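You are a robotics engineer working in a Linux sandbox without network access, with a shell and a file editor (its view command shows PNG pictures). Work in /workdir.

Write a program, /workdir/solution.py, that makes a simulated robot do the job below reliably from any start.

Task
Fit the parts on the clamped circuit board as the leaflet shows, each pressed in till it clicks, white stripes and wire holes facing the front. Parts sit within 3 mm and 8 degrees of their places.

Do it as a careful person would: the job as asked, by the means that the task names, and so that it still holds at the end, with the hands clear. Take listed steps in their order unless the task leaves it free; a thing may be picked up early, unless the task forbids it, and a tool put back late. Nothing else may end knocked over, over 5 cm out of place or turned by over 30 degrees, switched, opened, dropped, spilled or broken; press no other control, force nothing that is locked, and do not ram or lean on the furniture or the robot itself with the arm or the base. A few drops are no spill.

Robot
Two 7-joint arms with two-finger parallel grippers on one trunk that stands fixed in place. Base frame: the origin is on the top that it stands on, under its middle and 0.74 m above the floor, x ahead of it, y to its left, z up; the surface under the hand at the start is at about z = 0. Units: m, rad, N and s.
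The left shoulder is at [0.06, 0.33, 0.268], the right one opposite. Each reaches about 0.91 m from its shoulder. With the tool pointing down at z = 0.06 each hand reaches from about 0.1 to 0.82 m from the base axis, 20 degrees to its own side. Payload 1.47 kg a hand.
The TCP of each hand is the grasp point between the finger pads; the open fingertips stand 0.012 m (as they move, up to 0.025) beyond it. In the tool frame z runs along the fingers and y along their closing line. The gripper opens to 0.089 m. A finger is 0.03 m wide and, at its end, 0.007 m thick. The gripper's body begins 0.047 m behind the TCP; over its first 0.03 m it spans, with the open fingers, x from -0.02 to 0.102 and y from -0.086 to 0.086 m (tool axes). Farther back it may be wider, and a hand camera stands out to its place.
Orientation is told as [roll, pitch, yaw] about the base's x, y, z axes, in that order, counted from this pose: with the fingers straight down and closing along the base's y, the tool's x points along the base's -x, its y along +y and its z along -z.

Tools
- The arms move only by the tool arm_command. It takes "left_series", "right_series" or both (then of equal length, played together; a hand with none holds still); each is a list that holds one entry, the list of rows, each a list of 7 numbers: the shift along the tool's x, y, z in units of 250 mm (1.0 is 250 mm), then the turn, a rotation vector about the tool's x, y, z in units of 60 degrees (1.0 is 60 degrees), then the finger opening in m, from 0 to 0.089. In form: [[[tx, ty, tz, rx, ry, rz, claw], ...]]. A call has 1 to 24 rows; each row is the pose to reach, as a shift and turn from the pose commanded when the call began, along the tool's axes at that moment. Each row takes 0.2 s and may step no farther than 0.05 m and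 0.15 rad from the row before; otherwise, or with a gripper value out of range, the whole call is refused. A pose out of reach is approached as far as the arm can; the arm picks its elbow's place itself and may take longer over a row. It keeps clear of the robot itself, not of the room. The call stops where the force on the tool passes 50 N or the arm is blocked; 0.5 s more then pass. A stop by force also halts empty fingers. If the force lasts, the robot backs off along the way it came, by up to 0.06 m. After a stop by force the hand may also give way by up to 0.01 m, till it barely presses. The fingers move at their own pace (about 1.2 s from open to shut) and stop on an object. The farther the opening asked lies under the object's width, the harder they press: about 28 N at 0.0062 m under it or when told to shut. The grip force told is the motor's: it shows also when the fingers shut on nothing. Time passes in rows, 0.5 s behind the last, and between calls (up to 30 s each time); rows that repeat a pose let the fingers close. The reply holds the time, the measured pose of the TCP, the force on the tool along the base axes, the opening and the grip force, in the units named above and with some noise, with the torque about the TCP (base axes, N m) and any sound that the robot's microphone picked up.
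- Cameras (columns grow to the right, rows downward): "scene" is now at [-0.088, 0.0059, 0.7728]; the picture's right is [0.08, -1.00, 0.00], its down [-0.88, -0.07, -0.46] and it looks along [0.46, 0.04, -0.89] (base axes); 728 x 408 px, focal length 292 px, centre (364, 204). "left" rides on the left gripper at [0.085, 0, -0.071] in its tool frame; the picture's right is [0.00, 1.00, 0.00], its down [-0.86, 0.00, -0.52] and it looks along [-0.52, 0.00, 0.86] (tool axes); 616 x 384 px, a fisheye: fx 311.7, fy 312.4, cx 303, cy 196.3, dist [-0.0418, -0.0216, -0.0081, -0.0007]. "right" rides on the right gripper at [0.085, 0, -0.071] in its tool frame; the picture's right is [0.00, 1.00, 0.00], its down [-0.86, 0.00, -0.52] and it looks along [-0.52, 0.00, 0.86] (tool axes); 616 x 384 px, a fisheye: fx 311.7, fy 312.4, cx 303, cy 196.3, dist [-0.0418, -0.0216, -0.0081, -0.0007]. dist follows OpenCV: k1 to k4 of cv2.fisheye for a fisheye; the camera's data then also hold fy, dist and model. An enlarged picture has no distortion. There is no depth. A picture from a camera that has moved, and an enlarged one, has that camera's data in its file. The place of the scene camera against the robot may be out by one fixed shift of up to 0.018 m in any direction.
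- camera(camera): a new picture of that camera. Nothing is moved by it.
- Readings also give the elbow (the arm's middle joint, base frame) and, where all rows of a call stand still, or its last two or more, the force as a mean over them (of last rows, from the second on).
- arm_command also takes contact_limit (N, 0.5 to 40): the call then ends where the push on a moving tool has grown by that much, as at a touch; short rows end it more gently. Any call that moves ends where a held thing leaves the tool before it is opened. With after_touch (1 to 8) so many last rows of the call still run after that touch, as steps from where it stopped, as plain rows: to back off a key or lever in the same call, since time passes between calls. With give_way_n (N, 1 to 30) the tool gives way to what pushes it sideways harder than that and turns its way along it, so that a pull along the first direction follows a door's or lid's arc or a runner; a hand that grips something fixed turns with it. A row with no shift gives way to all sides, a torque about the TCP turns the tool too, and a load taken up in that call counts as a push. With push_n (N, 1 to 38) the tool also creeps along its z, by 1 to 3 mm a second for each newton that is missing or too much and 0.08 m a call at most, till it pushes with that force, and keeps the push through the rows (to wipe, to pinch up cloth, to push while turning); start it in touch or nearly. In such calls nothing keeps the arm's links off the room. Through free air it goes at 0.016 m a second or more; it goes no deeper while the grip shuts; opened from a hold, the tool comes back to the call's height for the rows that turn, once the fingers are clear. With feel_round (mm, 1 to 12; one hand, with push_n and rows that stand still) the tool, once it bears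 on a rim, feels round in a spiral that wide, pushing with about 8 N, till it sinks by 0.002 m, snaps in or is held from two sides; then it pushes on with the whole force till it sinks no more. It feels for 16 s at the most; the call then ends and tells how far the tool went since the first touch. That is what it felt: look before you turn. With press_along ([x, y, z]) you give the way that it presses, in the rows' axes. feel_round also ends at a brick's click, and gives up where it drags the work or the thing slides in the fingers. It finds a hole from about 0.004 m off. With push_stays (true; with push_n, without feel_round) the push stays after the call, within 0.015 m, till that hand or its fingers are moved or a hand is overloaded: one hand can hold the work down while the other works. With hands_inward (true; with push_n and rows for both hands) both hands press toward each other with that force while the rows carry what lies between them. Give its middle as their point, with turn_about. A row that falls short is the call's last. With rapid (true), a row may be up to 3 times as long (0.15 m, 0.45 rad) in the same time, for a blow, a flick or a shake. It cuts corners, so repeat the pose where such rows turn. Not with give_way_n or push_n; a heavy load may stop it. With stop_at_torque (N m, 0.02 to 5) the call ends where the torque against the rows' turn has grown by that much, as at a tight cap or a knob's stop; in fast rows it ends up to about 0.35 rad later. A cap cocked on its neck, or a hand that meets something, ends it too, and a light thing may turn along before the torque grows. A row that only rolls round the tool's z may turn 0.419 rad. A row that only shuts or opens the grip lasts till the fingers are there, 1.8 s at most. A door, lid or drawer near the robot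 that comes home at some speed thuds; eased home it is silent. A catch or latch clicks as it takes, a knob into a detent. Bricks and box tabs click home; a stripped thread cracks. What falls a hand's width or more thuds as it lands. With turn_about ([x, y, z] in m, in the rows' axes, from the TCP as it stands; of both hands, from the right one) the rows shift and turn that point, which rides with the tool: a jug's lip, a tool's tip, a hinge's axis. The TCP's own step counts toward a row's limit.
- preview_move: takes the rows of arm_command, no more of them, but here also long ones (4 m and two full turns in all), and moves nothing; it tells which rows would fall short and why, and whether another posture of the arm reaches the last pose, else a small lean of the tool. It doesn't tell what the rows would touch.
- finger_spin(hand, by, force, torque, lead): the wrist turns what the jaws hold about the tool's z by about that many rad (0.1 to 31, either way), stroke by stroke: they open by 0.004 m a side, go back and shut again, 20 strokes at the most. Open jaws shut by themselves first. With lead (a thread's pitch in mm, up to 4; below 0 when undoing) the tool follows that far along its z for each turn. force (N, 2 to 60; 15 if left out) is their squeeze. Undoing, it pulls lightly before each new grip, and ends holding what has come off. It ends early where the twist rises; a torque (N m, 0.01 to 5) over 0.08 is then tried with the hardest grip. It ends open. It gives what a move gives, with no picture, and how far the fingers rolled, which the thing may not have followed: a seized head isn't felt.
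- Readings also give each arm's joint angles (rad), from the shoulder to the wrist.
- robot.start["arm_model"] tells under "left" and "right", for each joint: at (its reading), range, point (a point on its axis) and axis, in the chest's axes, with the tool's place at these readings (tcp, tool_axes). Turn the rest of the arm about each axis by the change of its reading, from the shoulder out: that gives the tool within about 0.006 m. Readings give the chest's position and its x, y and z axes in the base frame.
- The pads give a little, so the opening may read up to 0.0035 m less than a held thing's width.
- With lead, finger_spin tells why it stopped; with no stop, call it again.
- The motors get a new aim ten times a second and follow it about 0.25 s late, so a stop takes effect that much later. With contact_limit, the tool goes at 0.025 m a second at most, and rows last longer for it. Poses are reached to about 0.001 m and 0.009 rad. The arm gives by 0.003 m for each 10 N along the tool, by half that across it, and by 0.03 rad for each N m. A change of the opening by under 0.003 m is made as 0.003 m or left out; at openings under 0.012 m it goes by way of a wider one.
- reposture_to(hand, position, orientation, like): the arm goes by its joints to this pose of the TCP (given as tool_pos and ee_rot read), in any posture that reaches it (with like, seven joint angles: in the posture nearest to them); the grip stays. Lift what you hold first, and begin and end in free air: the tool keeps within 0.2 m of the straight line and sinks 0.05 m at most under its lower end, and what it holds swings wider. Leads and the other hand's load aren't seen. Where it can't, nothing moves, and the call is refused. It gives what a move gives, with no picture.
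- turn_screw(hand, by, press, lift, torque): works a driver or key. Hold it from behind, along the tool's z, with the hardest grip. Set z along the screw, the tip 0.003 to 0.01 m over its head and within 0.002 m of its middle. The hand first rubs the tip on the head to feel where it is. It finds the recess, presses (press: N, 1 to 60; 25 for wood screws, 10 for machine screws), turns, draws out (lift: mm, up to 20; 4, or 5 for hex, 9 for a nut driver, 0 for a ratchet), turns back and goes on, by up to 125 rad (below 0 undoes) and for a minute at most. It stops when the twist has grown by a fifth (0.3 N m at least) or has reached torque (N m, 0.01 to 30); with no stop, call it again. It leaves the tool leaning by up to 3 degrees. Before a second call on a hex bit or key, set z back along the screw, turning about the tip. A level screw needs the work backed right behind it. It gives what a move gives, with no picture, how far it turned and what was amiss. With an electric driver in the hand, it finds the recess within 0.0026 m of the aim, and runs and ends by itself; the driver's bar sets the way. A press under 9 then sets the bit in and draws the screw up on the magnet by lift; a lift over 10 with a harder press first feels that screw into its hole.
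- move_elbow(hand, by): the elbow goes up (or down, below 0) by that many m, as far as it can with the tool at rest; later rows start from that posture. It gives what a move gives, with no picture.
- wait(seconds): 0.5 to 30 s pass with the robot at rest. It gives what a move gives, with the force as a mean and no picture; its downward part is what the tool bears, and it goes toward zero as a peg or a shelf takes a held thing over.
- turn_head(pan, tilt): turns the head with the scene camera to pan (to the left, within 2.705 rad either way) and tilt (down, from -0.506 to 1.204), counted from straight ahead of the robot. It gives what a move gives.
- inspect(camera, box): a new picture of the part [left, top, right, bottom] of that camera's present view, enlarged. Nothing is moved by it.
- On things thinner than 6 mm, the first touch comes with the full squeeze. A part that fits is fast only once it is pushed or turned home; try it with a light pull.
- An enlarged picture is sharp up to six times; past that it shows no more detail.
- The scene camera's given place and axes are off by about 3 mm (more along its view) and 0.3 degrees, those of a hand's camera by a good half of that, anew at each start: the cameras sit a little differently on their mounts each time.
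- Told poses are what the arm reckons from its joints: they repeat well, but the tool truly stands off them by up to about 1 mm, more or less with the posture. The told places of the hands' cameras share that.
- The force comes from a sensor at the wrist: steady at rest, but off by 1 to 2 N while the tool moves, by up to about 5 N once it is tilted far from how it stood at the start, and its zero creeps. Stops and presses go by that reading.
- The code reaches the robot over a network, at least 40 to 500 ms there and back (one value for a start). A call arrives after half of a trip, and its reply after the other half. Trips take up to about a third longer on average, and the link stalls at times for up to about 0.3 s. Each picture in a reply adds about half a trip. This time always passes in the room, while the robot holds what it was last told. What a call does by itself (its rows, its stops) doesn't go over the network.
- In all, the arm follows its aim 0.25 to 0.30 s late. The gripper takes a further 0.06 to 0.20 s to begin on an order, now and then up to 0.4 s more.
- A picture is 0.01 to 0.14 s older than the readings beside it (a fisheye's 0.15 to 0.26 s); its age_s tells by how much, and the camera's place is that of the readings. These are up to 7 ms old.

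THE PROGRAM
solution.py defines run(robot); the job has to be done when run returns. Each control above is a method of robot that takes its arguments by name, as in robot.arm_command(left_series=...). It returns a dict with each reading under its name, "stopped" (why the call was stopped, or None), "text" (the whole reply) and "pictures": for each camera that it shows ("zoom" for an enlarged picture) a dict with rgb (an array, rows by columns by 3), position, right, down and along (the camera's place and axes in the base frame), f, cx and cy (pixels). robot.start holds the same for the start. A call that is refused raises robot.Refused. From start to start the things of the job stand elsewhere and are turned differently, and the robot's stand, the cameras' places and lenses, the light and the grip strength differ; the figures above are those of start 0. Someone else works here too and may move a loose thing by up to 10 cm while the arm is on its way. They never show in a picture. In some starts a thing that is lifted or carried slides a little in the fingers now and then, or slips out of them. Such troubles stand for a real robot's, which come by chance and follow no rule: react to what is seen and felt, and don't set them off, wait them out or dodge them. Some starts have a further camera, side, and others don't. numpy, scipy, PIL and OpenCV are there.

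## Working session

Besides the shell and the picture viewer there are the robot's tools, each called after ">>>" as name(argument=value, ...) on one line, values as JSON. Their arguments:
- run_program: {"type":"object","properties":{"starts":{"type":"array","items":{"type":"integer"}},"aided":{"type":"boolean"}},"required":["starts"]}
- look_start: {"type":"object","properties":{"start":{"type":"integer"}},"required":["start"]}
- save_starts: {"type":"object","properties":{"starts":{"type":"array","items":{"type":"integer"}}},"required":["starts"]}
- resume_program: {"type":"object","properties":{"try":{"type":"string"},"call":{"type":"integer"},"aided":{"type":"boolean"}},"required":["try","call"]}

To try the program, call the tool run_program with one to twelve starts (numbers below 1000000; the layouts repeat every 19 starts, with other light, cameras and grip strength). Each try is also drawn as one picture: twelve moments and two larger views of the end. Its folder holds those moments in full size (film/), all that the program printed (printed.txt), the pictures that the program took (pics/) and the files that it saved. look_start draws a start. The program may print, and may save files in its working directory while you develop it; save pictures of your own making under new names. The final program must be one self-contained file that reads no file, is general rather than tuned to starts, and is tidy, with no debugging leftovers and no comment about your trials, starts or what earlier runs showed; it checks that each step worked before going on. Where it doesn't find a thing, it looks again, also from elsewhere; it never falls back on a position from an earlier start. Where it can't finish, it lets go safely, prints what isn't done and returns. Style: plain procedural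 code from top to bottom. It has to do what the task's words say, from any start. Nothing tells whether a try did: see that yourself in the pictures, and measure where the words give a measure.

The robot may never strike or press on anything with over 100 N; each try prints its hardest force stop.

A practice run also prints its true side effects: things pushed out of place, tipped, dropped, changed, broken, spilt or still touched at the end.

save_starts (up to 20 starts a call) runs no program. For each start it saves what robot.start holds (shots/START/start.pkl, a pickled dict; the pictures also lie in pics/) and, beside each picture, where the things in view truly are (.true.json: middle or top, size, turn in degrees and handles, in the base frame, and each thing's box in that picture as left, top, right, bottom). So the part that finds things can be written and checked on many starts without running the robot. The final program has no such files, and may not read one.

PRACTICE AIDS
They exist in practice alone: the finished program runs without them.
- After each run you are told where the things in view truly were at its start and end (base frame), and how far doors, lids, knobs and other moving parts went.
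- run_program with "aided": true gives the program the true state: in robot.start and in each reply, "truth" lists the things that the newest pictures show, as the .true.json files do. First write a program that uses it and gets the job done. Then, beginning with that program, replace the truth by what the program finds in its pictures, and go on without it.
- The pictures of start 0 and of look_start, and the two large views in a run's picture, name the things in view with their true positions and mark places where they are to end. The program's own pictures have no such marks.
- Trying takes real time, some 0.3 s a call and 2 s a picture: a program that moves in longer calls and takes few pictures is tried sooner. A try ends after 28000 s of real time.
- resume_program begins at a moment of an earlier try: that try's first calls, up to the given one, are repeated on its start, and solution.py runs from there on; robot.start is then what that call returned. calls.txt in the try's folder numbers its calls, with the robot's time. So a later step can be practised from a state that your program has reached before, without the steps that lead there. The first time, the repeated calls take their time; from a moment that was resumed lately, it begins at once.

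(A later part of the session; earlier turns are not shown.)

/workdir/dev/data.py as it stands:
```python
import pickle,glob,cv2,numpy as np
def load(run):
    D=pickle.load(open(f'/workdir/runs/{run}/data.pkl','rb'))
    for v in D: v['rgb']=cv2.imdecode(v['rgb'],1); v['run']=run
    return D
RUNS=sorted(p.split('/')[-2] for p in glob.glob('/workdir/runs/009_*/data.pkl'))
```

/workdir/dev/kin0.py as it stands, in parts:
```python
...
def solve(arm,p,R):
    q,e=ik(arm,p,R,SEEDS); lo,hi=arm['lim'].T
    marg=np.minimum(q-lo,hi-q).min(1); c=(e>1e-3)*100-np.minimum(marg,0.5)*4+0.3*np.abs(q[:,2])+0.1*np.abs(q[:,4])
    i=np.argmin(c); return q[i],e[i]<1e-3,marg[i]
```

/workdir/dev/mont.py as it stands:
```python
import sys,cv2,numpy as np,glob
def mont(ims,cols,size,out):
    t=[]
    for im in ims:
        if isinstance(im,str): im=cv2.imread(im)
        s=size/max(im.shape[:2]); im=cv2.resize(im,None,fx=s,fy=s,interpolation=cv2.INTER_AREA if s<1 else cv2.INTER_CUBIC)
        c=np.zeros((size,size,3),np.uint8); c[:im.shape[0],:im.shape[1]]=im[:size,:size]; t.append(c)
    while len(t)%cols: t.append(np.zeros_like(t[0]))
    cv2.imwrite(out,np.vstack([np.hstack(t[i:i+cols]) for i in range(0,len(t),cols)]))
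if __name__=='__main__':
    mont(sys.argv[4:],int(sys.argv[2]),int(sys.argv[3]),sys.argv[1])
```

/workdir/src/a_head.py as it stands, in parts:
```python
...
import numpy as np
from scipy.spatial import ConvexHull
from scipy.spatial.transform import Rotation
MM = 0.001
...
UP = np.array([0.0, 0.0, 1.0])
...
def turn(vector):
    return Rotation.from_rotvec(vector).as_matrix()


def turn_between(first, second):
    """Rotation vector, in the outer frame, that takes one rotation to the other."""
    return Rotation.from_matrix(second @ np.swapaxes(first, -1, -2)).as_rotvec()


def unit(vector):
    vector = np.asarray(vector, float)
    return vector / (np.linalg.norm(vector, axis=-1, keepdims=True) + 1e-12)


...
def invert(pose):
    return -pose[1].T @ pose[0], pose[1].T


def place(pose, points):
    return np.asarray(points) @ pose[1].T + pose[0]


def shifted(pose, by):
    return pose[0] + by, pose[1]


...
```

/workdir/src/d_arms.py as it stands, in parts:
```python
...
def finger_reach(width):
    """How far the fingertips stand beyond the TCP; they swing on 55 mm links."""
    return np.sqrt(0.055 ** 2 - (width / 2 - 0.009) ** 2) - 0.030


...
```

View /workdir/pics/m.png

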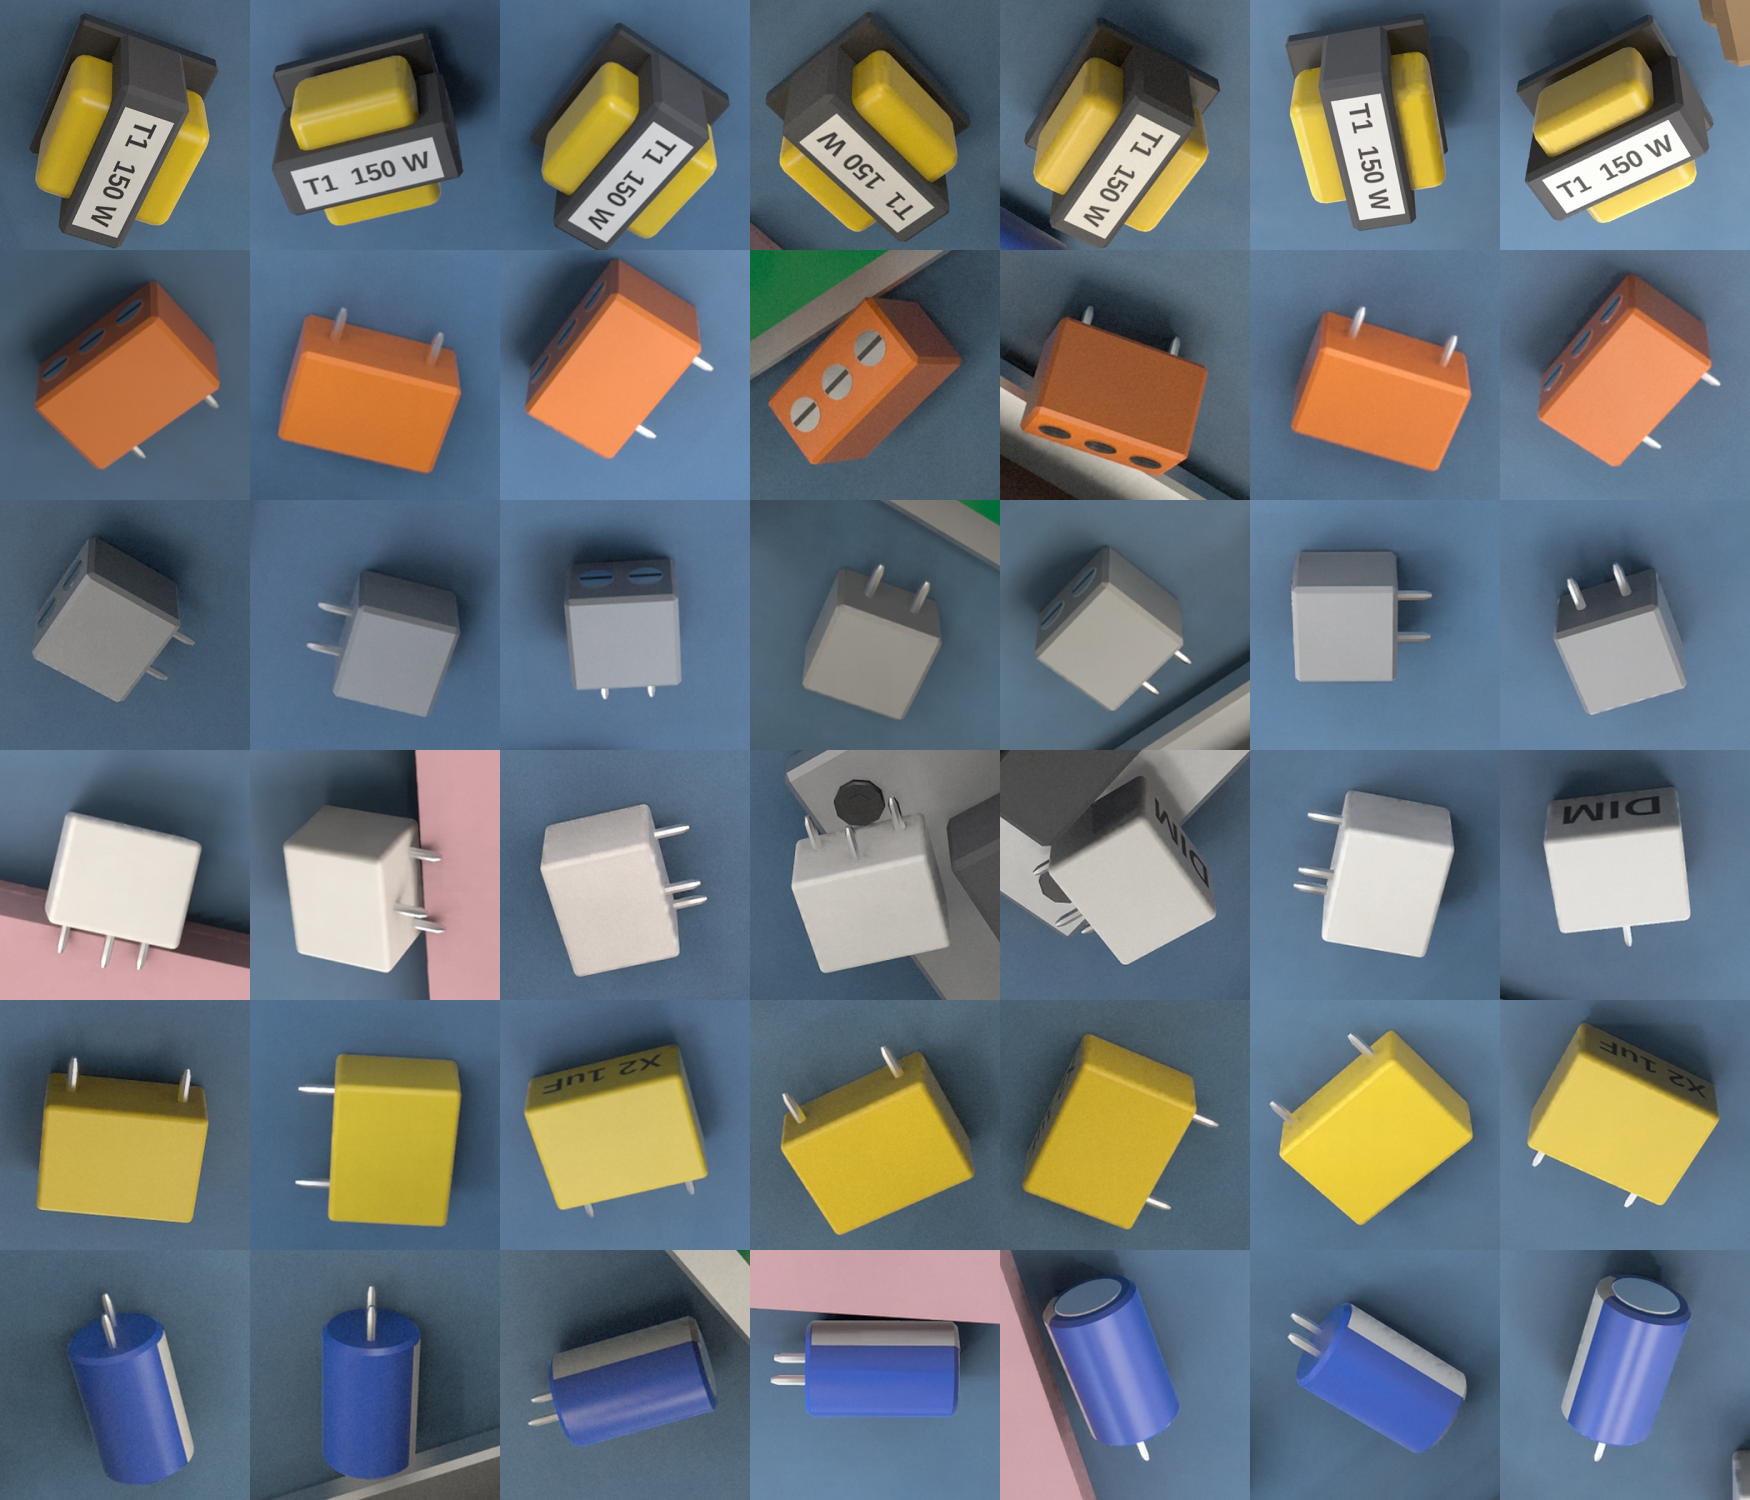

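```bash
cd /workdir && cat > src/b_models.py <<'E'


# ---------------------------------------------------------------- shapes of the parts
# A part's frame (mm): the origin is the middle of its underside, z is up and its front faces -y.

def block(paint, low, high, bevel=0.0):
    """A convex solid (paint, corner points): a box with bevelled edges."""
    middle, half = (np.array(high) + low) / 2, (np.array(high) - low) / 2
    return paint, np.array([middle + sign * (half - bevel + bevel * axis)
                            for sign in itertools.product((-1, 1), repeat=3) for axis in np.eye(3)])


def barrel(paint, profile, x=0.0, y=0.0, angles=np.arange(0, 360, 11.25)):
    """A convex solid of revolution about z, from its (radius, height) profile."""
    angles = np.radians(angles)
    return paint, np.array([(x + r * np.sin(a), y - r * np.cos(a), z) for r, z in profile for a in angles])


def terminal(paint, length, screws):
    solids = [block(paint, (-length / 2, -7, 0), (length / 2, 7, 17), 0.8)]
    for x in screws:
        solids += [barrel("metal", ((2.6, 16), (2.6, 17.2)), x, angles=np.arange(0, 360, 30)),
                   block("hole", (x - 2.3, -7.2, 3.5), (x + 2.3, -6, 8.1))]
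    return solids


def can(paint, radius, height):
    profile = np.array([(radius - 1, 0), (radius, 1), (radius, height - 1), (radius - 1, height)])
    return [barrel(paint, profile), barrel("metal", ((0.78 * radius, height - 1), (0.78 * radius, height + 0.2))),
            barrel("white", profile[1:] + 0.15, angles=np.linspace(-40, 40, 8))]


def choke():
    ring = [barrel("coil", ((11.5, -6.5), (12.5, -5.5), (12.5, 5.5), (11.5, 6.5))),
            barrel("any", ((5, -6.7), (5, 6.7)), angles=np.arange(0, 360, 30))]
    return [block("black", (-14, -10, 0), (14, 10, 3), 0.6)] + [(paint, points[:, [0, 2, 1]] + (0, 0, 15.5))
                                                                for paint, points in ring]


def cooler():
    return ([block("metal", (-17, -3.5, 0), (17, -0.5, 30)), block("black", (-5, -8, 2), (5, -3, 17))]
            + [block("metal", (x - 0.7, -1, 0), (x + 0.7, 8, 30)) for x in np.linspace(-16.3, 16.3, 7)])


def transformer():
    return [block("black", (-19, -16, 0), (19, 16, 3), 0.6), block("black", (-19, -6, 2), (19, 6, 29), 0.8),
            block("yellow", (-12, -15, 7), (12, 15, 24), 1.5), block("white", (-15, -4, 28), (15, 4, 29.2))]


SHAPES = {
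    "mains terminal": (terminal("orange", 26, (-8, 0, 8)), ((-8, 0), (8, 0))),
    "output terminal": (terminal("grey", 18, (-4, 4)), ((-4, 0), (4, 0))),
    "dimming module": ([block("white", (-11, -7.5, 0), (11, 7.5, 18), 0.6)], ((-7, -3), (7, -3), (0, 3.5))),
    "film capacitor": ([block("yellow", (-13, -6, 0), (13, 6, 20), 0.6)], ((-9, 0), (9, 0))),
    "output capacitor": (can("blue", 8, 25), ((-3.75, 0), (3.75, 0))),
    "ring choke": (choke(), ((-9, -5), (9, -5), (-9, 5), (9, 5))),
    "transistor cooler": (cooler(), ((-12, 3), (12, 3), (0, -4))),
    "transformer": (transformer(), ((-12, -11), (12, -11), (-6, 11), (6, 11))),
    "bulk capacitor": (can("black", 11, 35), ((-5, 0), (5, 0))),
}
PIN_LENGTH = 6.0


def sample_solid(paint, points):
    """Samples along the edges and over the faces of a convex solid, and its bounding planes."""
    hull = ConvexHull(points * MM)
    normals, edges, faces = hull.equations[:, :3], [], []
    random = np.random.default_rng(0)
    for face, (corners, neighbours) in enumerate(zip(hull.points[hull.simplices], hull.neighbors)):
        for k, other in enumerate(neighbours):
            if other > face and normals[face] @ normals[other] < 0.9999:
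                a, b = np.delete(corners, k, 0)
                length = np.linalg.norm(b - a) / MM
                count = max(1, round(length))
                edges += [(*(a + (b - a) * (i + 0.5) / count), *unit(b - a), *normals[face], *normals[other],
                           length / count, PAINTS.index(paint)) for i in range(count)]
        area = np.linalg.norm(np.cross(corners[1] - corners[0], corners[2] - corners[0])) / 2 / MM ** 2
        patch = 1.0 if np.ptp(points, axis=0).max() < 8 else 4.0
        faces += [(*(share @ corners), *normals[face], patch, PAINTS.index(paint))
                  for share in random.dirichlet((1, 1, 1), int(area / patch + random.random()))]
    return np.array(edges), np.array(faces).reshape(-1, 8), np.unique(hull.equations.round(7), axis=0)


def build_model(solids, pins=()):
    spikes = [barrel("pin", ((0.7, 0), (0.7, 1.5 - PIN_LENGTH), (0.2, -PIN_LENGTH)), x, y, np.arange(0, 360, 36))
              for x, y in pins]
    edges, faces, planes = zip(*(sample_solid(*solid) for solid in solids + spikes))
    corners = np.vstack([points for _, points in solids + spikes]) * MM
    return {"edges": np.vstack(edges), "faces": np.vstack(faces), "planes": np.vstack(planes[:len(solids)]),
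            "firsts": np.cumsum([0] + [len(group) for group in planes[:len(solids) - 1]]),
            "corners": corners[ConvexHull(corners).vertices], "middle": (corners.min(0) + corners.max(0)) / 2}


def is_hidden(model, points, eye):
    """Which of the points have one of the model's solids between them and the eye."""
    normals, offsets = model["planes"][:, :3], model["planes"][:, 3] + 0.08 * MM
    outside = points @ normals.T + offsets
    rate = eye @ normals.T + offsets - outside
    crossing = -outside / np.where(rate == 0, 1e-12, rate)
    enters = np.maximum.reduceat(np.where(rate < 0, crossing, 0), model["firsts"], 1)
    leaves = np.minimum.reduceat(np.where(rate >= 0, crossing, 1), model["firsts"], 1)
    return (np.maximum(enters, 0) < leaves).any(1)


def visible_edges(model, eye):
    """Points, directions and lengths (mm; creases count less) of the edge samples seen from an eye."""
    edges = model["edges"]
    rays = unit(eye - edges[:, :3])
    first, second = (edges[:, 6:9] * rays).sum(1), (edges[:, 9:12] * rays).sum(1)
    bend = (edges[:, 6:9] * edges[:, 9:12]).sum(1)
    outline = first * second < 0
    crease = (first > 0) & (second > 0) & (bend < 0.75)
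    weight = edges[:, 12] * np.linalg.norm(np.cross(edges[:, 3:6], rays), axis=1)
    weight *= outline + crease * np.where(bend < 0.3, 0.6, 0.25)
    edges, weight = edges[weight > 0.02], weight[weight > 0.02]
    seen = ~is_hidden(model, edges[:, :3], eye)
    return edges[seen, :3], edges[seen, 3:6], weight[seen]


def visible_faces(model, eye):
    """Points, paints and apparent areas (mm2) of the face samples seen from an eye."""
    faces = model["faces"]
    facing = (faces[:, 3:6] * unit(eye - faces[:, :3])).sum(1)
    faces, facing = faces[facing > 0.15], facing[facing > 0.15]
    seen = ~is_hidden(model, faces[:, :3], eye)
    return faces[seen, :3], faces[seen, 7].astype(int), (faces[:, 6] * facing)[seen]
E
sed -i 's/^PIN_LENGTH = 6.0/PIN_LENGTH = 6.0\nPAINTS = ["orange", "yellow", "blue", "coil", "black", "grey", "white", "metal", "pin", "hole", "any"]/' src/b_models.py
cat > src/c_vision.py <<'E'


# ---------------------------------------------------------------- fitting shapes to pictures

def project(view, points):
    local = (np.asarray(points) - view["at"]) @ view["axes"]
    return view["centre"] + view["f"] * local[..., :2] / local[..., 2:]


def on_plane(view, pixels, height):
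    """Where the rays through pixels meet a level plane."""
    slopes = (np.asarray(pixels, float) - view["centre"]) / view["f"]
    rays = np.concatenate([slopes, np.ones_like(slopes[..., :1])], -1) @ view["axes"].T
    return view["at"] + rays * (height - view["at"][2]) / np.minimum(rays[..., 2:], -1e-3)


def sample(image, pixels):
    """Interpolated values of an image at a two-dimensional array of pixel places."""
    return cv2.remap(image, pixels.astype(np.float32), None, cv2.INTER_LINEAR, borderMode=cv2.BORDER_REPLICATE)


def shades(view, blur):
    """The picture on a logarithmic scale, blurred by so many pixels."""
    key = "shades", round(blur, 1)
    if key not in view:
        view[key] = cv2.GaussianBlur(np.log(view["rgb"].astype(np.float32) + 20), (0, 0), key[1])
    return view[key]


def find_edges(view, pose, edges, reach):
    """For edge samples: their places, the planes they move across, the offsets (m) to the
    picture's edges within a reach, and the strengths (0 to 1) of those."""
    points, along = place(pose, edges[0]), edges[1] @ pose[1].T
    across = unit(np.cross(along, points - view["at"]))
    pixels = project(view, points)
    normal = project(view, points + across * MM) - pixels
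    per_mm = np.linalg.norm(normal, axis=1)
    normal /= per_mm[:, None]
    blur = max(0.8, round(reach / MM * np.median(per_mm) / 5))
    count = int(np.ceil(1.5 * reach / MM * np.median(per_mm) / blur)) + 2
    steps = np.arange(-count, count + 1) * blur
    line = pixels[:, None] + steps[:, None] * normal[:, None]
    aside = 1.5 * blur * normal[:, None, ::-1] * (1, -1)
    image = shades(view, blur)
    one, other = sample(image, line + aside), sample(image, line - aside)
    rise = np.linalg.norm((one + other)[:, 2:] - (one + other)[:, :-2], axis=2) / 2
    skew = np.linalg.norm(one - other, axis=2)[:, 1:-1] / 1.5
    clean = np.maximum(rise - 1.5 * skew, 0)
    strength = clean ** 2 / (clean ** 2 + (0.09 + 0.25 * rise) ** 2)
    before, peak, after = rise[:, :-2], rise[:, 1:-1], rise[:, 2:]
    offset = steps[2:-2] + blur * 0.5 * (after - before) / np.maximum(2 * peak - before - after, 1e-6)
    offset = offset / per_mm[:, None] * MM
    merit = strength[:, 1:-1] * ((peak > before) & (peak >= after)) * np.exp(-(offset / reach) ** 2)
    best = np.arange(len(points)), merit.argmax(1)
    inside = (np.abs(pixels - view["centre"]) < view["centre"] - 3).all(1)
    return points, across, np.where(merit[best] > 0, offset[best], 0), merit[best] * inside


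def refine(model, pose, views, reaches, hold=None):
    """Move a pose till the model's edges lie on those in the views.

    hold is a 6 x 6 stiffness (shift, then turn about the model's middle) that ties it to where it began.
    """
    start = pose
    for reach in reaches:
        sights = [visible_edges(model, place(invert(pose), view["at"])) for view in views]
        for _ in range(3):
            middle = place(pose, model["middle"])
            normal, pull = np.diag([0.02] * 3 + [2e-5] * 3), np.zeros(6)
            for view, edges in zip(views, sights):
                points, across, offset, strength = find_edges(view, pose, edges, reach * MM)
                rows = np.hstack([across, np.cross(points - middle, across)])
                weighted = rows.T * strength * edges[2]
                normal, pull = normal + weighted @ rows, pull + weighted @ offset
            if hold is not None:
                back = np.concatenate([place(start, model["middle"]) - middle, turn_between(pose[1], start[1])])
                normal, pull = normal + hold, pull + hold @ back
            step = np.linalg.solve(normal, pull)
            pose = middle + step[:3] + turn(step[3:]) @ (pose[0] - middle), turn(step[3:]) @ pose[1]
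    return pose
E
cat > dev/lib.py <<'E'
import sys,time,pickle,glob
sys.path.insert(0,'/workdir/dev')
for _f in sorted(glob.glob('/workdir/src/[a-e]*.py')): exec(compile(open(_f).read(),_f,'exec'))
from data import *
from mont import mont
np.set_printoptions(precision=3,suppress=True,linewidth=200)
def debug(*a,**k): pass
def kind_of(t): return t['name'].replace('power ','')
def overlay(v,model,pose,crop=None,zoom=1,text=None,col=(0,255,0)):
    im=np.clip((v['rgb'][...,::-1]/255.)**0.8*255,0,255).astype(np.uint8)
    im=cv2.resize(im,None,fx=zoom,fy=zoom,interpolation=cv2.INTER_CUBIC)
    p,d,w=visible_edges(model,place(invert(pose),v['at']))
    for q in project(v,place(pose,p)): cv2.circle(im,tuple((((q+.5)*zoom-.5)*16).astype(int).tolist()),16,col,-1,cv2.LINE_AA,4)
    if crop:
        c=project(v,place(pose,model['middle']))*zoom; h=int(crop*MM*v['f']/np.linalg.norm(pose[0]-v['at'])*zoom)
        im=cv2.getRectSubPix(im,(2*h,2*h),(float(round(c[0])),float(round(c[1]))))
    if text: cv2.putText(im,text,(4,int(im.shape[0]*.09)),0,im.shape[0]/400,(0,255,255),max(1,im.shape[0]//200))
    return im
def groups(runs=None):
    G={}
    for r in runs or RUNS:
        for v in load(r):
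            if v['tag']=='part': G.setdefault((r,v['truth']['name'],tuple(v['truth']['centre'])),[]).append(v)
    return list(G.values())
E
python3 - <<'E'
import sys; sys.path.insert(0,'dev')
from lib import *
D=load('009_start11'); print([ (v['centre'],v['f']) for v in D if v['tag']=='part'][:2])
t=time.time(); M={k:build_model(*s) for k,s in SHAPES.items()}; print(time.time()-t)
for k,m in M.items():
    t=time.time(); e=visible_edges(m,np.array([.1,.1,.1])); t1=time.time(); f=visible_faces(m,np.array([.1,.1,.1]))
    print(k,len(m['edges']),len(m['faces']),len(m['planes']),len(e[0]),len(f[0]),round((t1-t)*1e3,1),round((time.time()-t1)*1e3,1))
mont([v['rgb'][...,::-1] for r in RUNS[:3] for v in load(r) if v['tag']=='fingers'][:8],4,440,'pics/m.png')
E
```

```text
[(array([307.8, 330.7]), 1374.1), (array([310. , 330.6]), 1367.0)]
0.3428347110748291
mains terminal 852 929 86 254 295 1.1 0.5
output terminal 708 673 66 210 217 0.4 0.2
dimming module 710 556 26 234 236 0.3 0.1
film capacitor 644 577 26 241 254 0.2 0.1
output capacitor 1562 682 151 247 186 0.7 0.3
ring choke 1668 1052 138 404 313 1.0 0.8
transistor cooler 1778 1950 54 788 424 1.1 0.8
transformer 2236 2573 84 717 552 1.2 1.5
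bulk capacitor 2125 1229 151 343 353 1.3 1.0
```

View /workdir/pics/m.png

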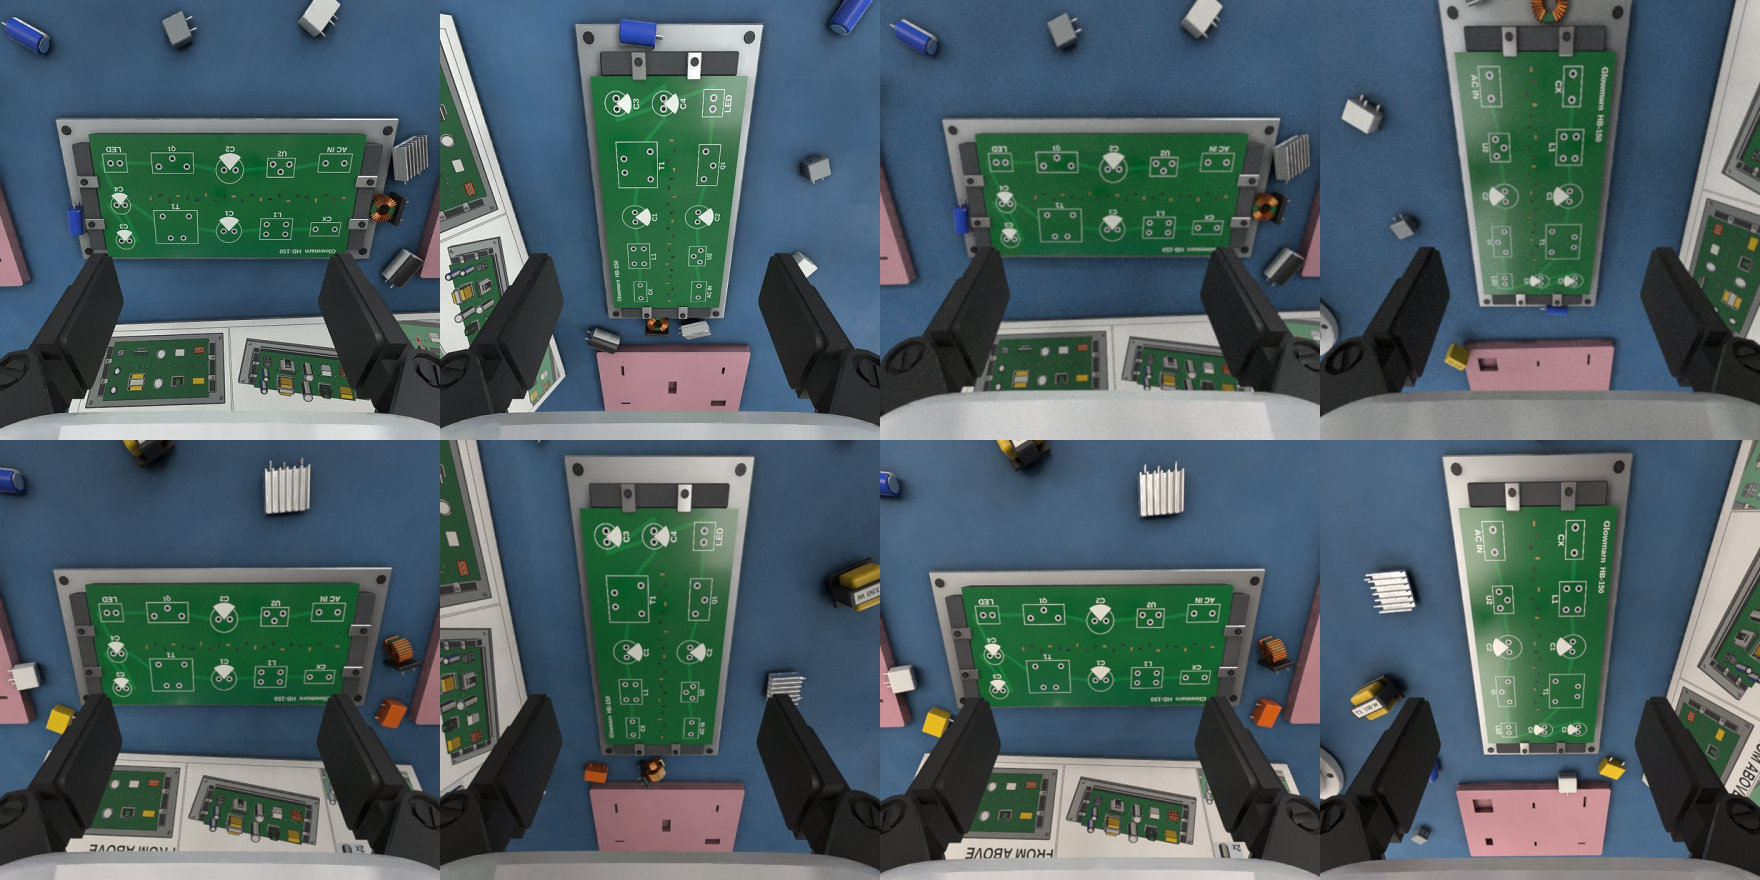

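```bash
cd /workdir && python3 - <<'E'
import sys; sys.path.insert(0,'dev')
from lib import *
D=load('009_start14')
ims=[]
def draw(v,c,h,z):
    im=np.clip((v['rgb'][...,::-1]/255.)**0.45*255,0,255).astype(np.uint8)
    im=cv2.resize(im,None,fx=z,fy=z,interpolation=cv2.INTER_CUBIC)
    w=v['width']; tip=finger_reach(w)
    for s in(1,-1):
        for x in(-.015,.015):
            for y in(0,.007):
                for d in(0,.01,.02,.03,.04):
                    q=(project(v,place(v['tool'],[x,s*(w/2+y),tip-d]))+.5)*z-.5
                    cv2.circle(im,tuple(np.round(q).astype(int).tolist()),3,(0,255,0) if y==0 else(0,0,255),-1)
    return im[(c[1]-h)*z:(c[1]+h)*z,(c[0]-h)*z:(c[0]+h)*z]
v=[v for v in D if v['tag']=='fingers'][0]
ims+=[draw(v,(125,450),125,3),draw(v,(490,450),125,3)]
mont(ims,2,750,'pics/m.png')
E
ls runs/006_start0/pics runs/007_start0/pics | grep png | tr '\n' ' '
```

```text
000_left.png 000_right.png 000_scene.png 003_zoom.png 004_zoom.png 007_zoom.png 008_zoom.png 010_zoom.png 011_zoom.png 014_zoom.png 015_zoom.png 021_zoom.png 023_zoom.png 025_zoom.png 032_zoom.png 034_zoom.png 035_zoom.png 039_zoom.png 041_zoom.png 042_zoom.png 043_zoom.png 050_zoom.png 053_zoom.png 117_zoom.png 128_zoom.png 
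```

View /workdir/pics/m.png

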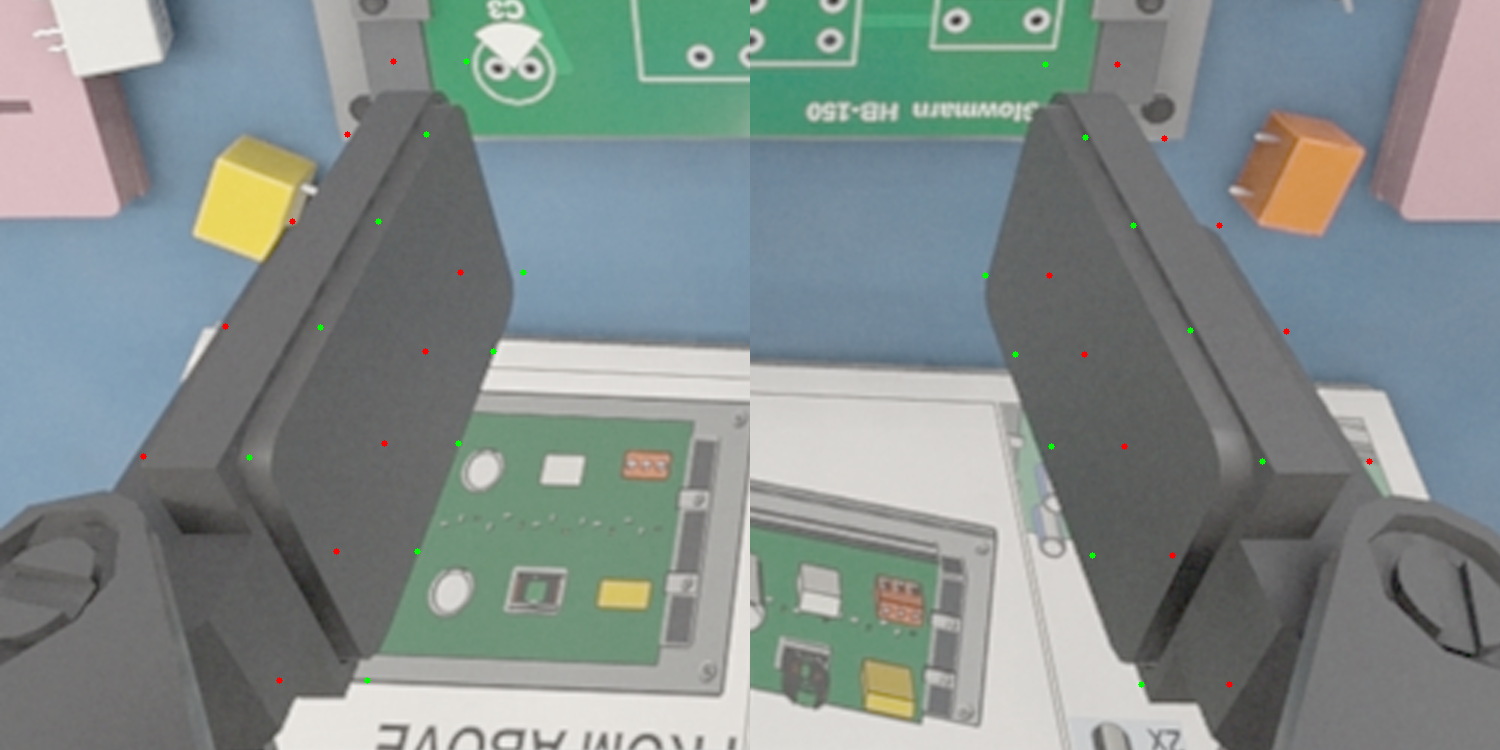

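```bash
cd /workdir && sed -i 's/    inside = (np.abs(pixels - view\["centre"\]) < view\["centre"\] - 3).all(1)\n//' src/c_vision.py && python3 - <<'E'
s=open('/workdir/src/c_vision.py').read()
s=s.replace('''    inside = (np.abs(pixels - view["centre"]) < view["centre"] - 3).all(1)
    return points, across, np.where(merit[best] > 0, offset[best], 0), merit[best] * inside
''','''    return points, across, np.where(merit[best] > 0, offset[best], 0), merit[best] * in_picture(view, pixels)
''')
s=s.replace('''def on_plane(''','''def in_picture(view, pixels, margin=3):
    return ((pixels > margin) & (pixels < np.array(view["rgb"].shape[1::-1]) - margin)).all(-1)


def on_plane(''')
open('/workdir/src/c_vision.py','w').write(s)
s=open('/workdir/src/b_models.py').read()
s=s.replace('''PIN_LENGTH = 6.0''','''PLACES = [("mains terminal", -94, -34), ("output terminal", 94, -34), ("dimming module", -48, -30),
          ("film capacitor", -94, 28), ("output capacitor", 94, 40), ("output capacitor", 94, 4),
          ("ring choke", -48, 28), ("transistor cooler", 45, -34), ("transformer", 45, 26),
          ("bulk capacitor", -4, 30), ("bulk capacitor", -4, -28)]
HOLES = np.array([(x + dx, y + dy, 0) for kind, x, y in PLACES for dx, dy in SHAPES[kind][1]]) * MM
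BOARD_TOP = 0.024
PIN_LENGTH = 6.0''')
open('/workdir/src/b_models.py','w').write(s)
E
cat > src/c_xboard.py <<'E'


# ---------------------------------------------------------------- finding the board

def flatten(view, pose, half, pitch):
    """The picture as it lies in a pose's x-y plane, within half sizes (mm), at so many mm a pixel."""
    x, y = np.meshgrid(np.arange(-half[0], half[0] + pitch / 2, pitch), np.arange(-half[1], half[1] + pitch / 2, pitch))
    pixels = project(view, place(pose, np.stack([x, y, 0 * x], -1) * MM))
    return sample(view["rgb"], pixels), in_picture(view, pixels)


def peak_near(scores, middle, reach):
    """Place (column, row; interpolated) and height of the highest score within a reach of a pixel."""
    low = np.round(middle).astype(int) - reach
    patch = scores[low[1]:low[1] + 2 * reach + 1, low[0]:low[0] + 2 * reach + 1]
    row, column = np.add(np.unravel_index(patch[1:-1, 1:-1].argmax(), (2 * reach - 1,) * 2), 1)
    before, after = patch[[row, row - 1], [column - 1, column]], patch[[row, row + 1], [column + 1, column]]
    fine = 0.5 * (after - before) / np.maximum(2 * patch[row, column] - before - after, 1e-6)
    return low + (column, row) + np.clip(fine, -1, 1), patch[row, column]


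def find_rings(view, board, holes, reach, yaws=(0.0,)):
    """The holes whose solder rings show, and their pixels; the board may be off by a reach (mm)."""
    pitch = 0.25 if reach < 10 else 0.5
    half = np.array([125, 65]) + reach
    flat, inside = flatten(view, board, half, pitch)
    grid = np.arange(-3.5, 3.6, pitch)
    radius = np.hypot(grid, grid[:, None])
    ring = (np.clip(2 * (radius - 1.2), 0, 1) * np.clip(2 * (3.05 - radius), 0, 1)).astype(np.float32)
    scores = cv2.matchTemplate(flat[..., 0].astype(np.float32), ring, cv2.TM_CCOEFF_NORMED)
    scores = np.pad(scores, len(grid) // 2) * cv2.erode(inside.astype(np.uint8), np.ones(ring.shape, np.uint8))
    broad, span = np.maximum(cv2.dilate(scores, np.ones((3, 3), np.uint8)), 0) ** 2, int(reach / pitch)
    best = -1, None
    for yaw in yaws:
        spots = np.round(((holes @ turn(UP * yaw).T)[:, :2] / MM + half) / pitch).astype(int)
        total = sum(broad[y - span:y + span + 1, x - span:x + span + 1] for x, y in spots)
        if total.max() > best[0]:
            best = total.max(), spots - span + np.unravel_index(total.argmax(), total.shape)[::-1]
    peaks = [peak_near(scores, spot, int(1.5 / pitch) + 1) for spot in best[1]]
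    good = np.array([height > 0.65 for _, height in peaks])
    found = np.array([(*(spot * pitch - half), 0) for spot, _ in peaks]) * MM
    return holes[good], project(view, place(board, found[good]))


def fit_board(view, board, holes, pixels, hold):
    """The level board pose that puts holes at their pixels; hold ties its x, y, z and yaw to the given pose."""
    def posed(change):
        return board[0] + change[:3] * MM, turn(UP * change[3] / 100) @ board[1]

    def misses(change):
        points = place(posed(change), holes)
        scale = np.linalg.norm(points - view["at"], axis=1, keepdims=True) / view["f"] / MM
        return np.concatenate([((project(view, points) - pixels) * scale).ravel(), change * hold])

    fit = least_squares(misses, np.zeros(4), loss="soft_l1", f_scale=0.15)
    return posed(fit.x), int((np.hypot(*fit.fun[:-4].reshape(-1, 2).T) < 0.5).sum())
E
sed -i 's/^from scipy.spatial import ConvexHull/from scipy.optimize import least_squares\nfrom scipy.sparse import csr_matrix\nfrom scipy.spatial import ConvexHull/' src/a_head.py
cat > dev/cal.py <<'E'
from lib import *
out={}
for r in RUNS:
    D=load(r); N={t['name']:t for t in D[0]['truth']}
    B=np.mean([np.array(N[k]['centre'])+[0.01,o,0] for k,o in(('left kitting block',-0.28),('right kitting block',0.28)) if k in N],0); B[2]=0.024
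    b0=(B,turn(UP*-np.pi/2)); obs=[]
    for v in D:
        if v['tag']!='board': continue
        t=time.time(); h,p=find_rings(v,b0,HOLES,60,np.radians(np.arange(-3,3.1,.5))); b,n=fit_board(v,b0,h,p,0)
        h,p=find_rings(v,b,HOLES,3); b,n=fit_board(v,b,h,p,0); obs.append((v,h,p))
        if '-v' in sys.argv: print(r,v['camera'],b[0]*1e3,np.degrees(turn_between(b0[1],b[1])[2]).round(2),len(h),n,round(time.time()-t,2))
    def res(x):
        bb=(np.array([x[0],x[1],24])*MM,turn(UP*x[2]/100)@b0[1]); R=[]
        for i,(v,h,p) in enumerate(obs):
            k=3+6*(v['camera']=='right'); w=dict(v,at=v['at']+(v['tool'][1]@x[k:k+3]+x[15+3*i:18+3*i])*MM,axes=turn(v['tool'][1]@x[k+3:k+6]/100)@v['axes'])
            R.append(((project(w,place(bb,h))-p)/0.3).ravel())
        return np.concatenate(R+[x[3:6]/2,x[9:12]/2,x[6:9]/.3,x[12:15]/.3,x[15:]/0.3])
    x0=np.zeros(15+3*len(obs)); x0[:2]=b[0][:2]/MM
    f=least_squares(res,x0,loss='soft_l1'); x=f.x
    print(r,x[:3].round(2),'L',x[3:6].round(2),(x[6:9]*.573).round(2),'R',x[9:12].round(2),(x[12:15]*.573).round(2),'arm',np.abs(x[15:]).max().round(2),'rms',(np.sqrt(np.mean(f.fun**2))*.3).round(2),[len(o[1]) for o in obs])
    out[r]=dict(board=(np.array([x[0],x[1],24])*MM,turn(UP*x[2]/100)@b0[1]),left=(x[3:6]*MM,x[6:9]/100),right=(x[9:12]*MM,x[12:15]/100))
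pickle.dump(out,open('/workdir/dev/cal.pkl','wb'))
E
python3 dev/cal.py -v | head -14;python3 dev/cal.py
```

```text
009_start11 left [ 381.12  -151.748   24.465] 0.01 27 27 0.14
009_start11 left [ 379.597 -151.04    24.601] -0.01 27 27 0.09
009_start11 right [ 381.385 -150.396   21.727] -0.2 24 24 0.09
009_start11 right [ 383.816 -152.502   21.852] -0.16 24 24 0.09
009_start11 [ 380.83 -152.27   -0.18] L [ 0.6  -0.74  0.59] [-0.03  0.01  0.1 ] R [ 1.2  -1.95 -1.75] [ 0.11 -0.14 -0.04] arm 0.7 rms 0.12 [27, 27, 24, 24]
009_start14 left [ 382.75  -151.872   24.438] 0.18 25 25 0.09
009_start14 left [ 380.143 -150.15    24.442] 0.03 27 27 0.08
009_start14 right [ 383.581 -154.793   24.362] 0.3 25 25 0.08
009_start14 right [ 379.43  -156.013   24.379] 0.57 24 24 0.08
009_start14 [ 380.76 -152.85    0.5 ] L [ 2.16 -1.24  0.74] [-0.   0.  -0.2] R [2.41 2.5  0.44] [0.12 0.13 0.2 ] arm 0.46 rms 0.2 [25, 27, 25, 24]
009_start16 left [328.189  -4.859  27.427] -0.22 24 24 0.09
009_start16 left [333.304  -4.58   27.838] -0.34 24 24 0.08
009_start16 right [328.547  -2.41   26.871] -0.13 26 26 0.08
009_start16 right [330.869  -2.916  26.368] 0.01 24 24 0.09
009_start11 [ 380.83 -152.27   -0.18] L [ 0.6  -0.74  0.59] [-0.03  0.01  0.1 ] R [ 1.2  -1.95 -1.75] [ 0.11 -0.14 -0.04] arm 0.7 rms 0.12 [27, 27, 24, 24]
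009_start14 [ 380.76 -152.85    0.5 ] L [ 2.16 -1.24  0.74] [-0.   0.  -0.2] R [2.41 2.5  0.44] [0.12 0.13 0.2 ] arm 0.46 rms 0.2 [25, 27, 25, 24]
009_start16 [329.68  -3.2   -0.29] L [-1.79  1.38  3.42] [-0.15 -0.04 -0.17] R [-1.09 -0.25  2.46] [ 0.12 -0.    0.14] arm 1.38 rms 0.18 [24, 24, 26, 24]
009_start5 [279.18  97.97  -0.15] L [ 0.03 -2.84  0.11] [-0.15 -0.1  -0.04] R [-1.57  0.82  2.75] [ 0.17 -0.01  0.07] arm 0.65 rms 0.15 [24, 24, 27, 25]
009_start6 [330.62  -1.27   0.17] L [ 1.32 -2.    0.53] [-0.05 -0.11 -0.04] R [-2.66  1.11  6.32] [ 0.13 -0.05  0.04] arm 0.72 rms 0.17 [24, 25, 26, 25]
009_start7 [380.08 -51.28  -0.09] L [-2.96 -0.05  4.04] [-0.06 -0.29 -0.08] R [0.85 0.14 1.13] [0.   0.18 0.07] arm 0.69 rms 0.13 [24, 26, 25, 24]
009_start8 [380.36 -51.8    0.24] L [-1.28  0.7   3.13] [ 0.04  0.11 -0.03] R [0.19 0.1  1.86] [-0.16  0.08  0.02] arm 0.24 rms 0.09 [24, 27, 25, 24]
009_start9 [379.06 -51.29   0.06] L [ 0.81 -1.25 -1.79] [-0.   -0.   -0.03] R [-0.78  0.5  -1.46] [-0.24  0.01  0.01] arm 0.77 rms 0.11 [24, 26, 27, 25]
```

```bash
cd /workdir && cat > dev/fing.py <<'E'
from lib import *
C=pickle.load(open('/workdir/dev/cal.pkl','rb'))
def fingers(w,p):
    tip=finger_reach(w)/MM; S=[]
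    for side in(1,-1):
        for hw,end,y0,y1,r,L in((p[0],p[1],0,2,p[5],38),(p[2],p[3],2,p[4],p[6],39)):
            pts=[(sx*(hw-r+r*np.sin(a)),side*(w/2/MM+p[7]+y),z+sz*(r*np.cos(a)-r)) for sx in(1,-1) for y in(y0,y1) for a in np.radians([0,30,60,90]) for z,sz in((tip+end,1),(tip-L,-1))]
            S.append(('black',np.array(pts)))
    m=build_model(S); m['edges']=m['edges'][(m['edges'][:,2]>(tip-25)*MM)&~((m['edges'][:,0]>0)&(np.abs(m['edges'][:,1])>(w/2+5*MM))&(m['edges'][:,2]<(tip-8)*MM))]
    return m
V=[]
for r in RUNS:
    for v in load(r):
        if v['tag']=='fingers':
            d,a=C[r][v['camera']]; v['d']=d; v['axes']=turn(v['tool'][1]@a)@v['axes']; V.append(v)
H=np.diag([0,0,0,1e3,1e3,1e3])
def ev(p,show=False):
    m=fingers(0.089,p); tot=0; E=[]; ims=[]
    for v in V:
        pose=refine(m,v.get('pose') or shifted(v['tool'],-v['tool'][1]@v['d']),[v],(1.5,.7) if 'pose' not in v else (.5,),H); v['pose']=pose
        e=visible_edges(m,place(invert(pose),v['at'])); s=find_edges(v,pose,e,.3*MM)[3]; tot+=(s*e[2]).sum()/e[2].sum()
        E.append((v['tool'][1].T@(v['tool'][0]-pose[0])-v['d'])/MM)
        if show: ims.append(overlay(v,m,pose,zoom=2)[600:1100,100:1150])
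    E=np.array(E)
    if show: print(E.mean(0),E.std(0)); print(E[:8]); cv2.imwrite('/workdir/pics/m.png',np.vstack(ims[4:7:2]))
    return tot/len(V)-0.01*(E.mean(0)**2).sum()
p=np.array([14.,-1,15,0,7,3,3,0]); best=ev(p); best=ev(p)
for st in(.6,.6,.3,.3,.15):
    for i in range(7):
        for s in(st,-st):
            q=p.copy(); q[i]+=s; e=ev(q)
            if e>best: best,p=e,q; break
    print(p,best)
ev(p,True)
E
time python3 dev/fing.py
```

```text
[14.6 -1.  15.6  0.   7.   2.4  3.   0. ] 0.5191320030919861
[14.6 -1.  15.6  0.   7.   2.4  3.   0. ] 0.5191320030919861
[14.6 -1.  15.9 -0.3  7.   2.4  3.   0. ] 0.5287550691279721
[14.6 -1.  15.9 -0.3  7.   2.4  3.   0. ] 0.5287550691279721
[14.6  -1.   15.9  -0.3   6.85  2.4   3.    0.  ] 0.5301054123606689
[ 0.    -0.014  0.219] [0.716 0.74  0.405]
[[ 0.576  0.525  0.061]
 [ 0.397  0.923 -0.141]
 [-0.09   0.581 -0.231]
 [ 0.282 -0.883 -0.01 ]
 [-0.022  1.503 -0.258]
 [-0.577  1.486 -0.184]
 [-0.296  0.354  0.809]
 [ 0.917 -0.926  1.011]]
real	0m13.310s
user	0m13.072s
sys	0m0.468s
```

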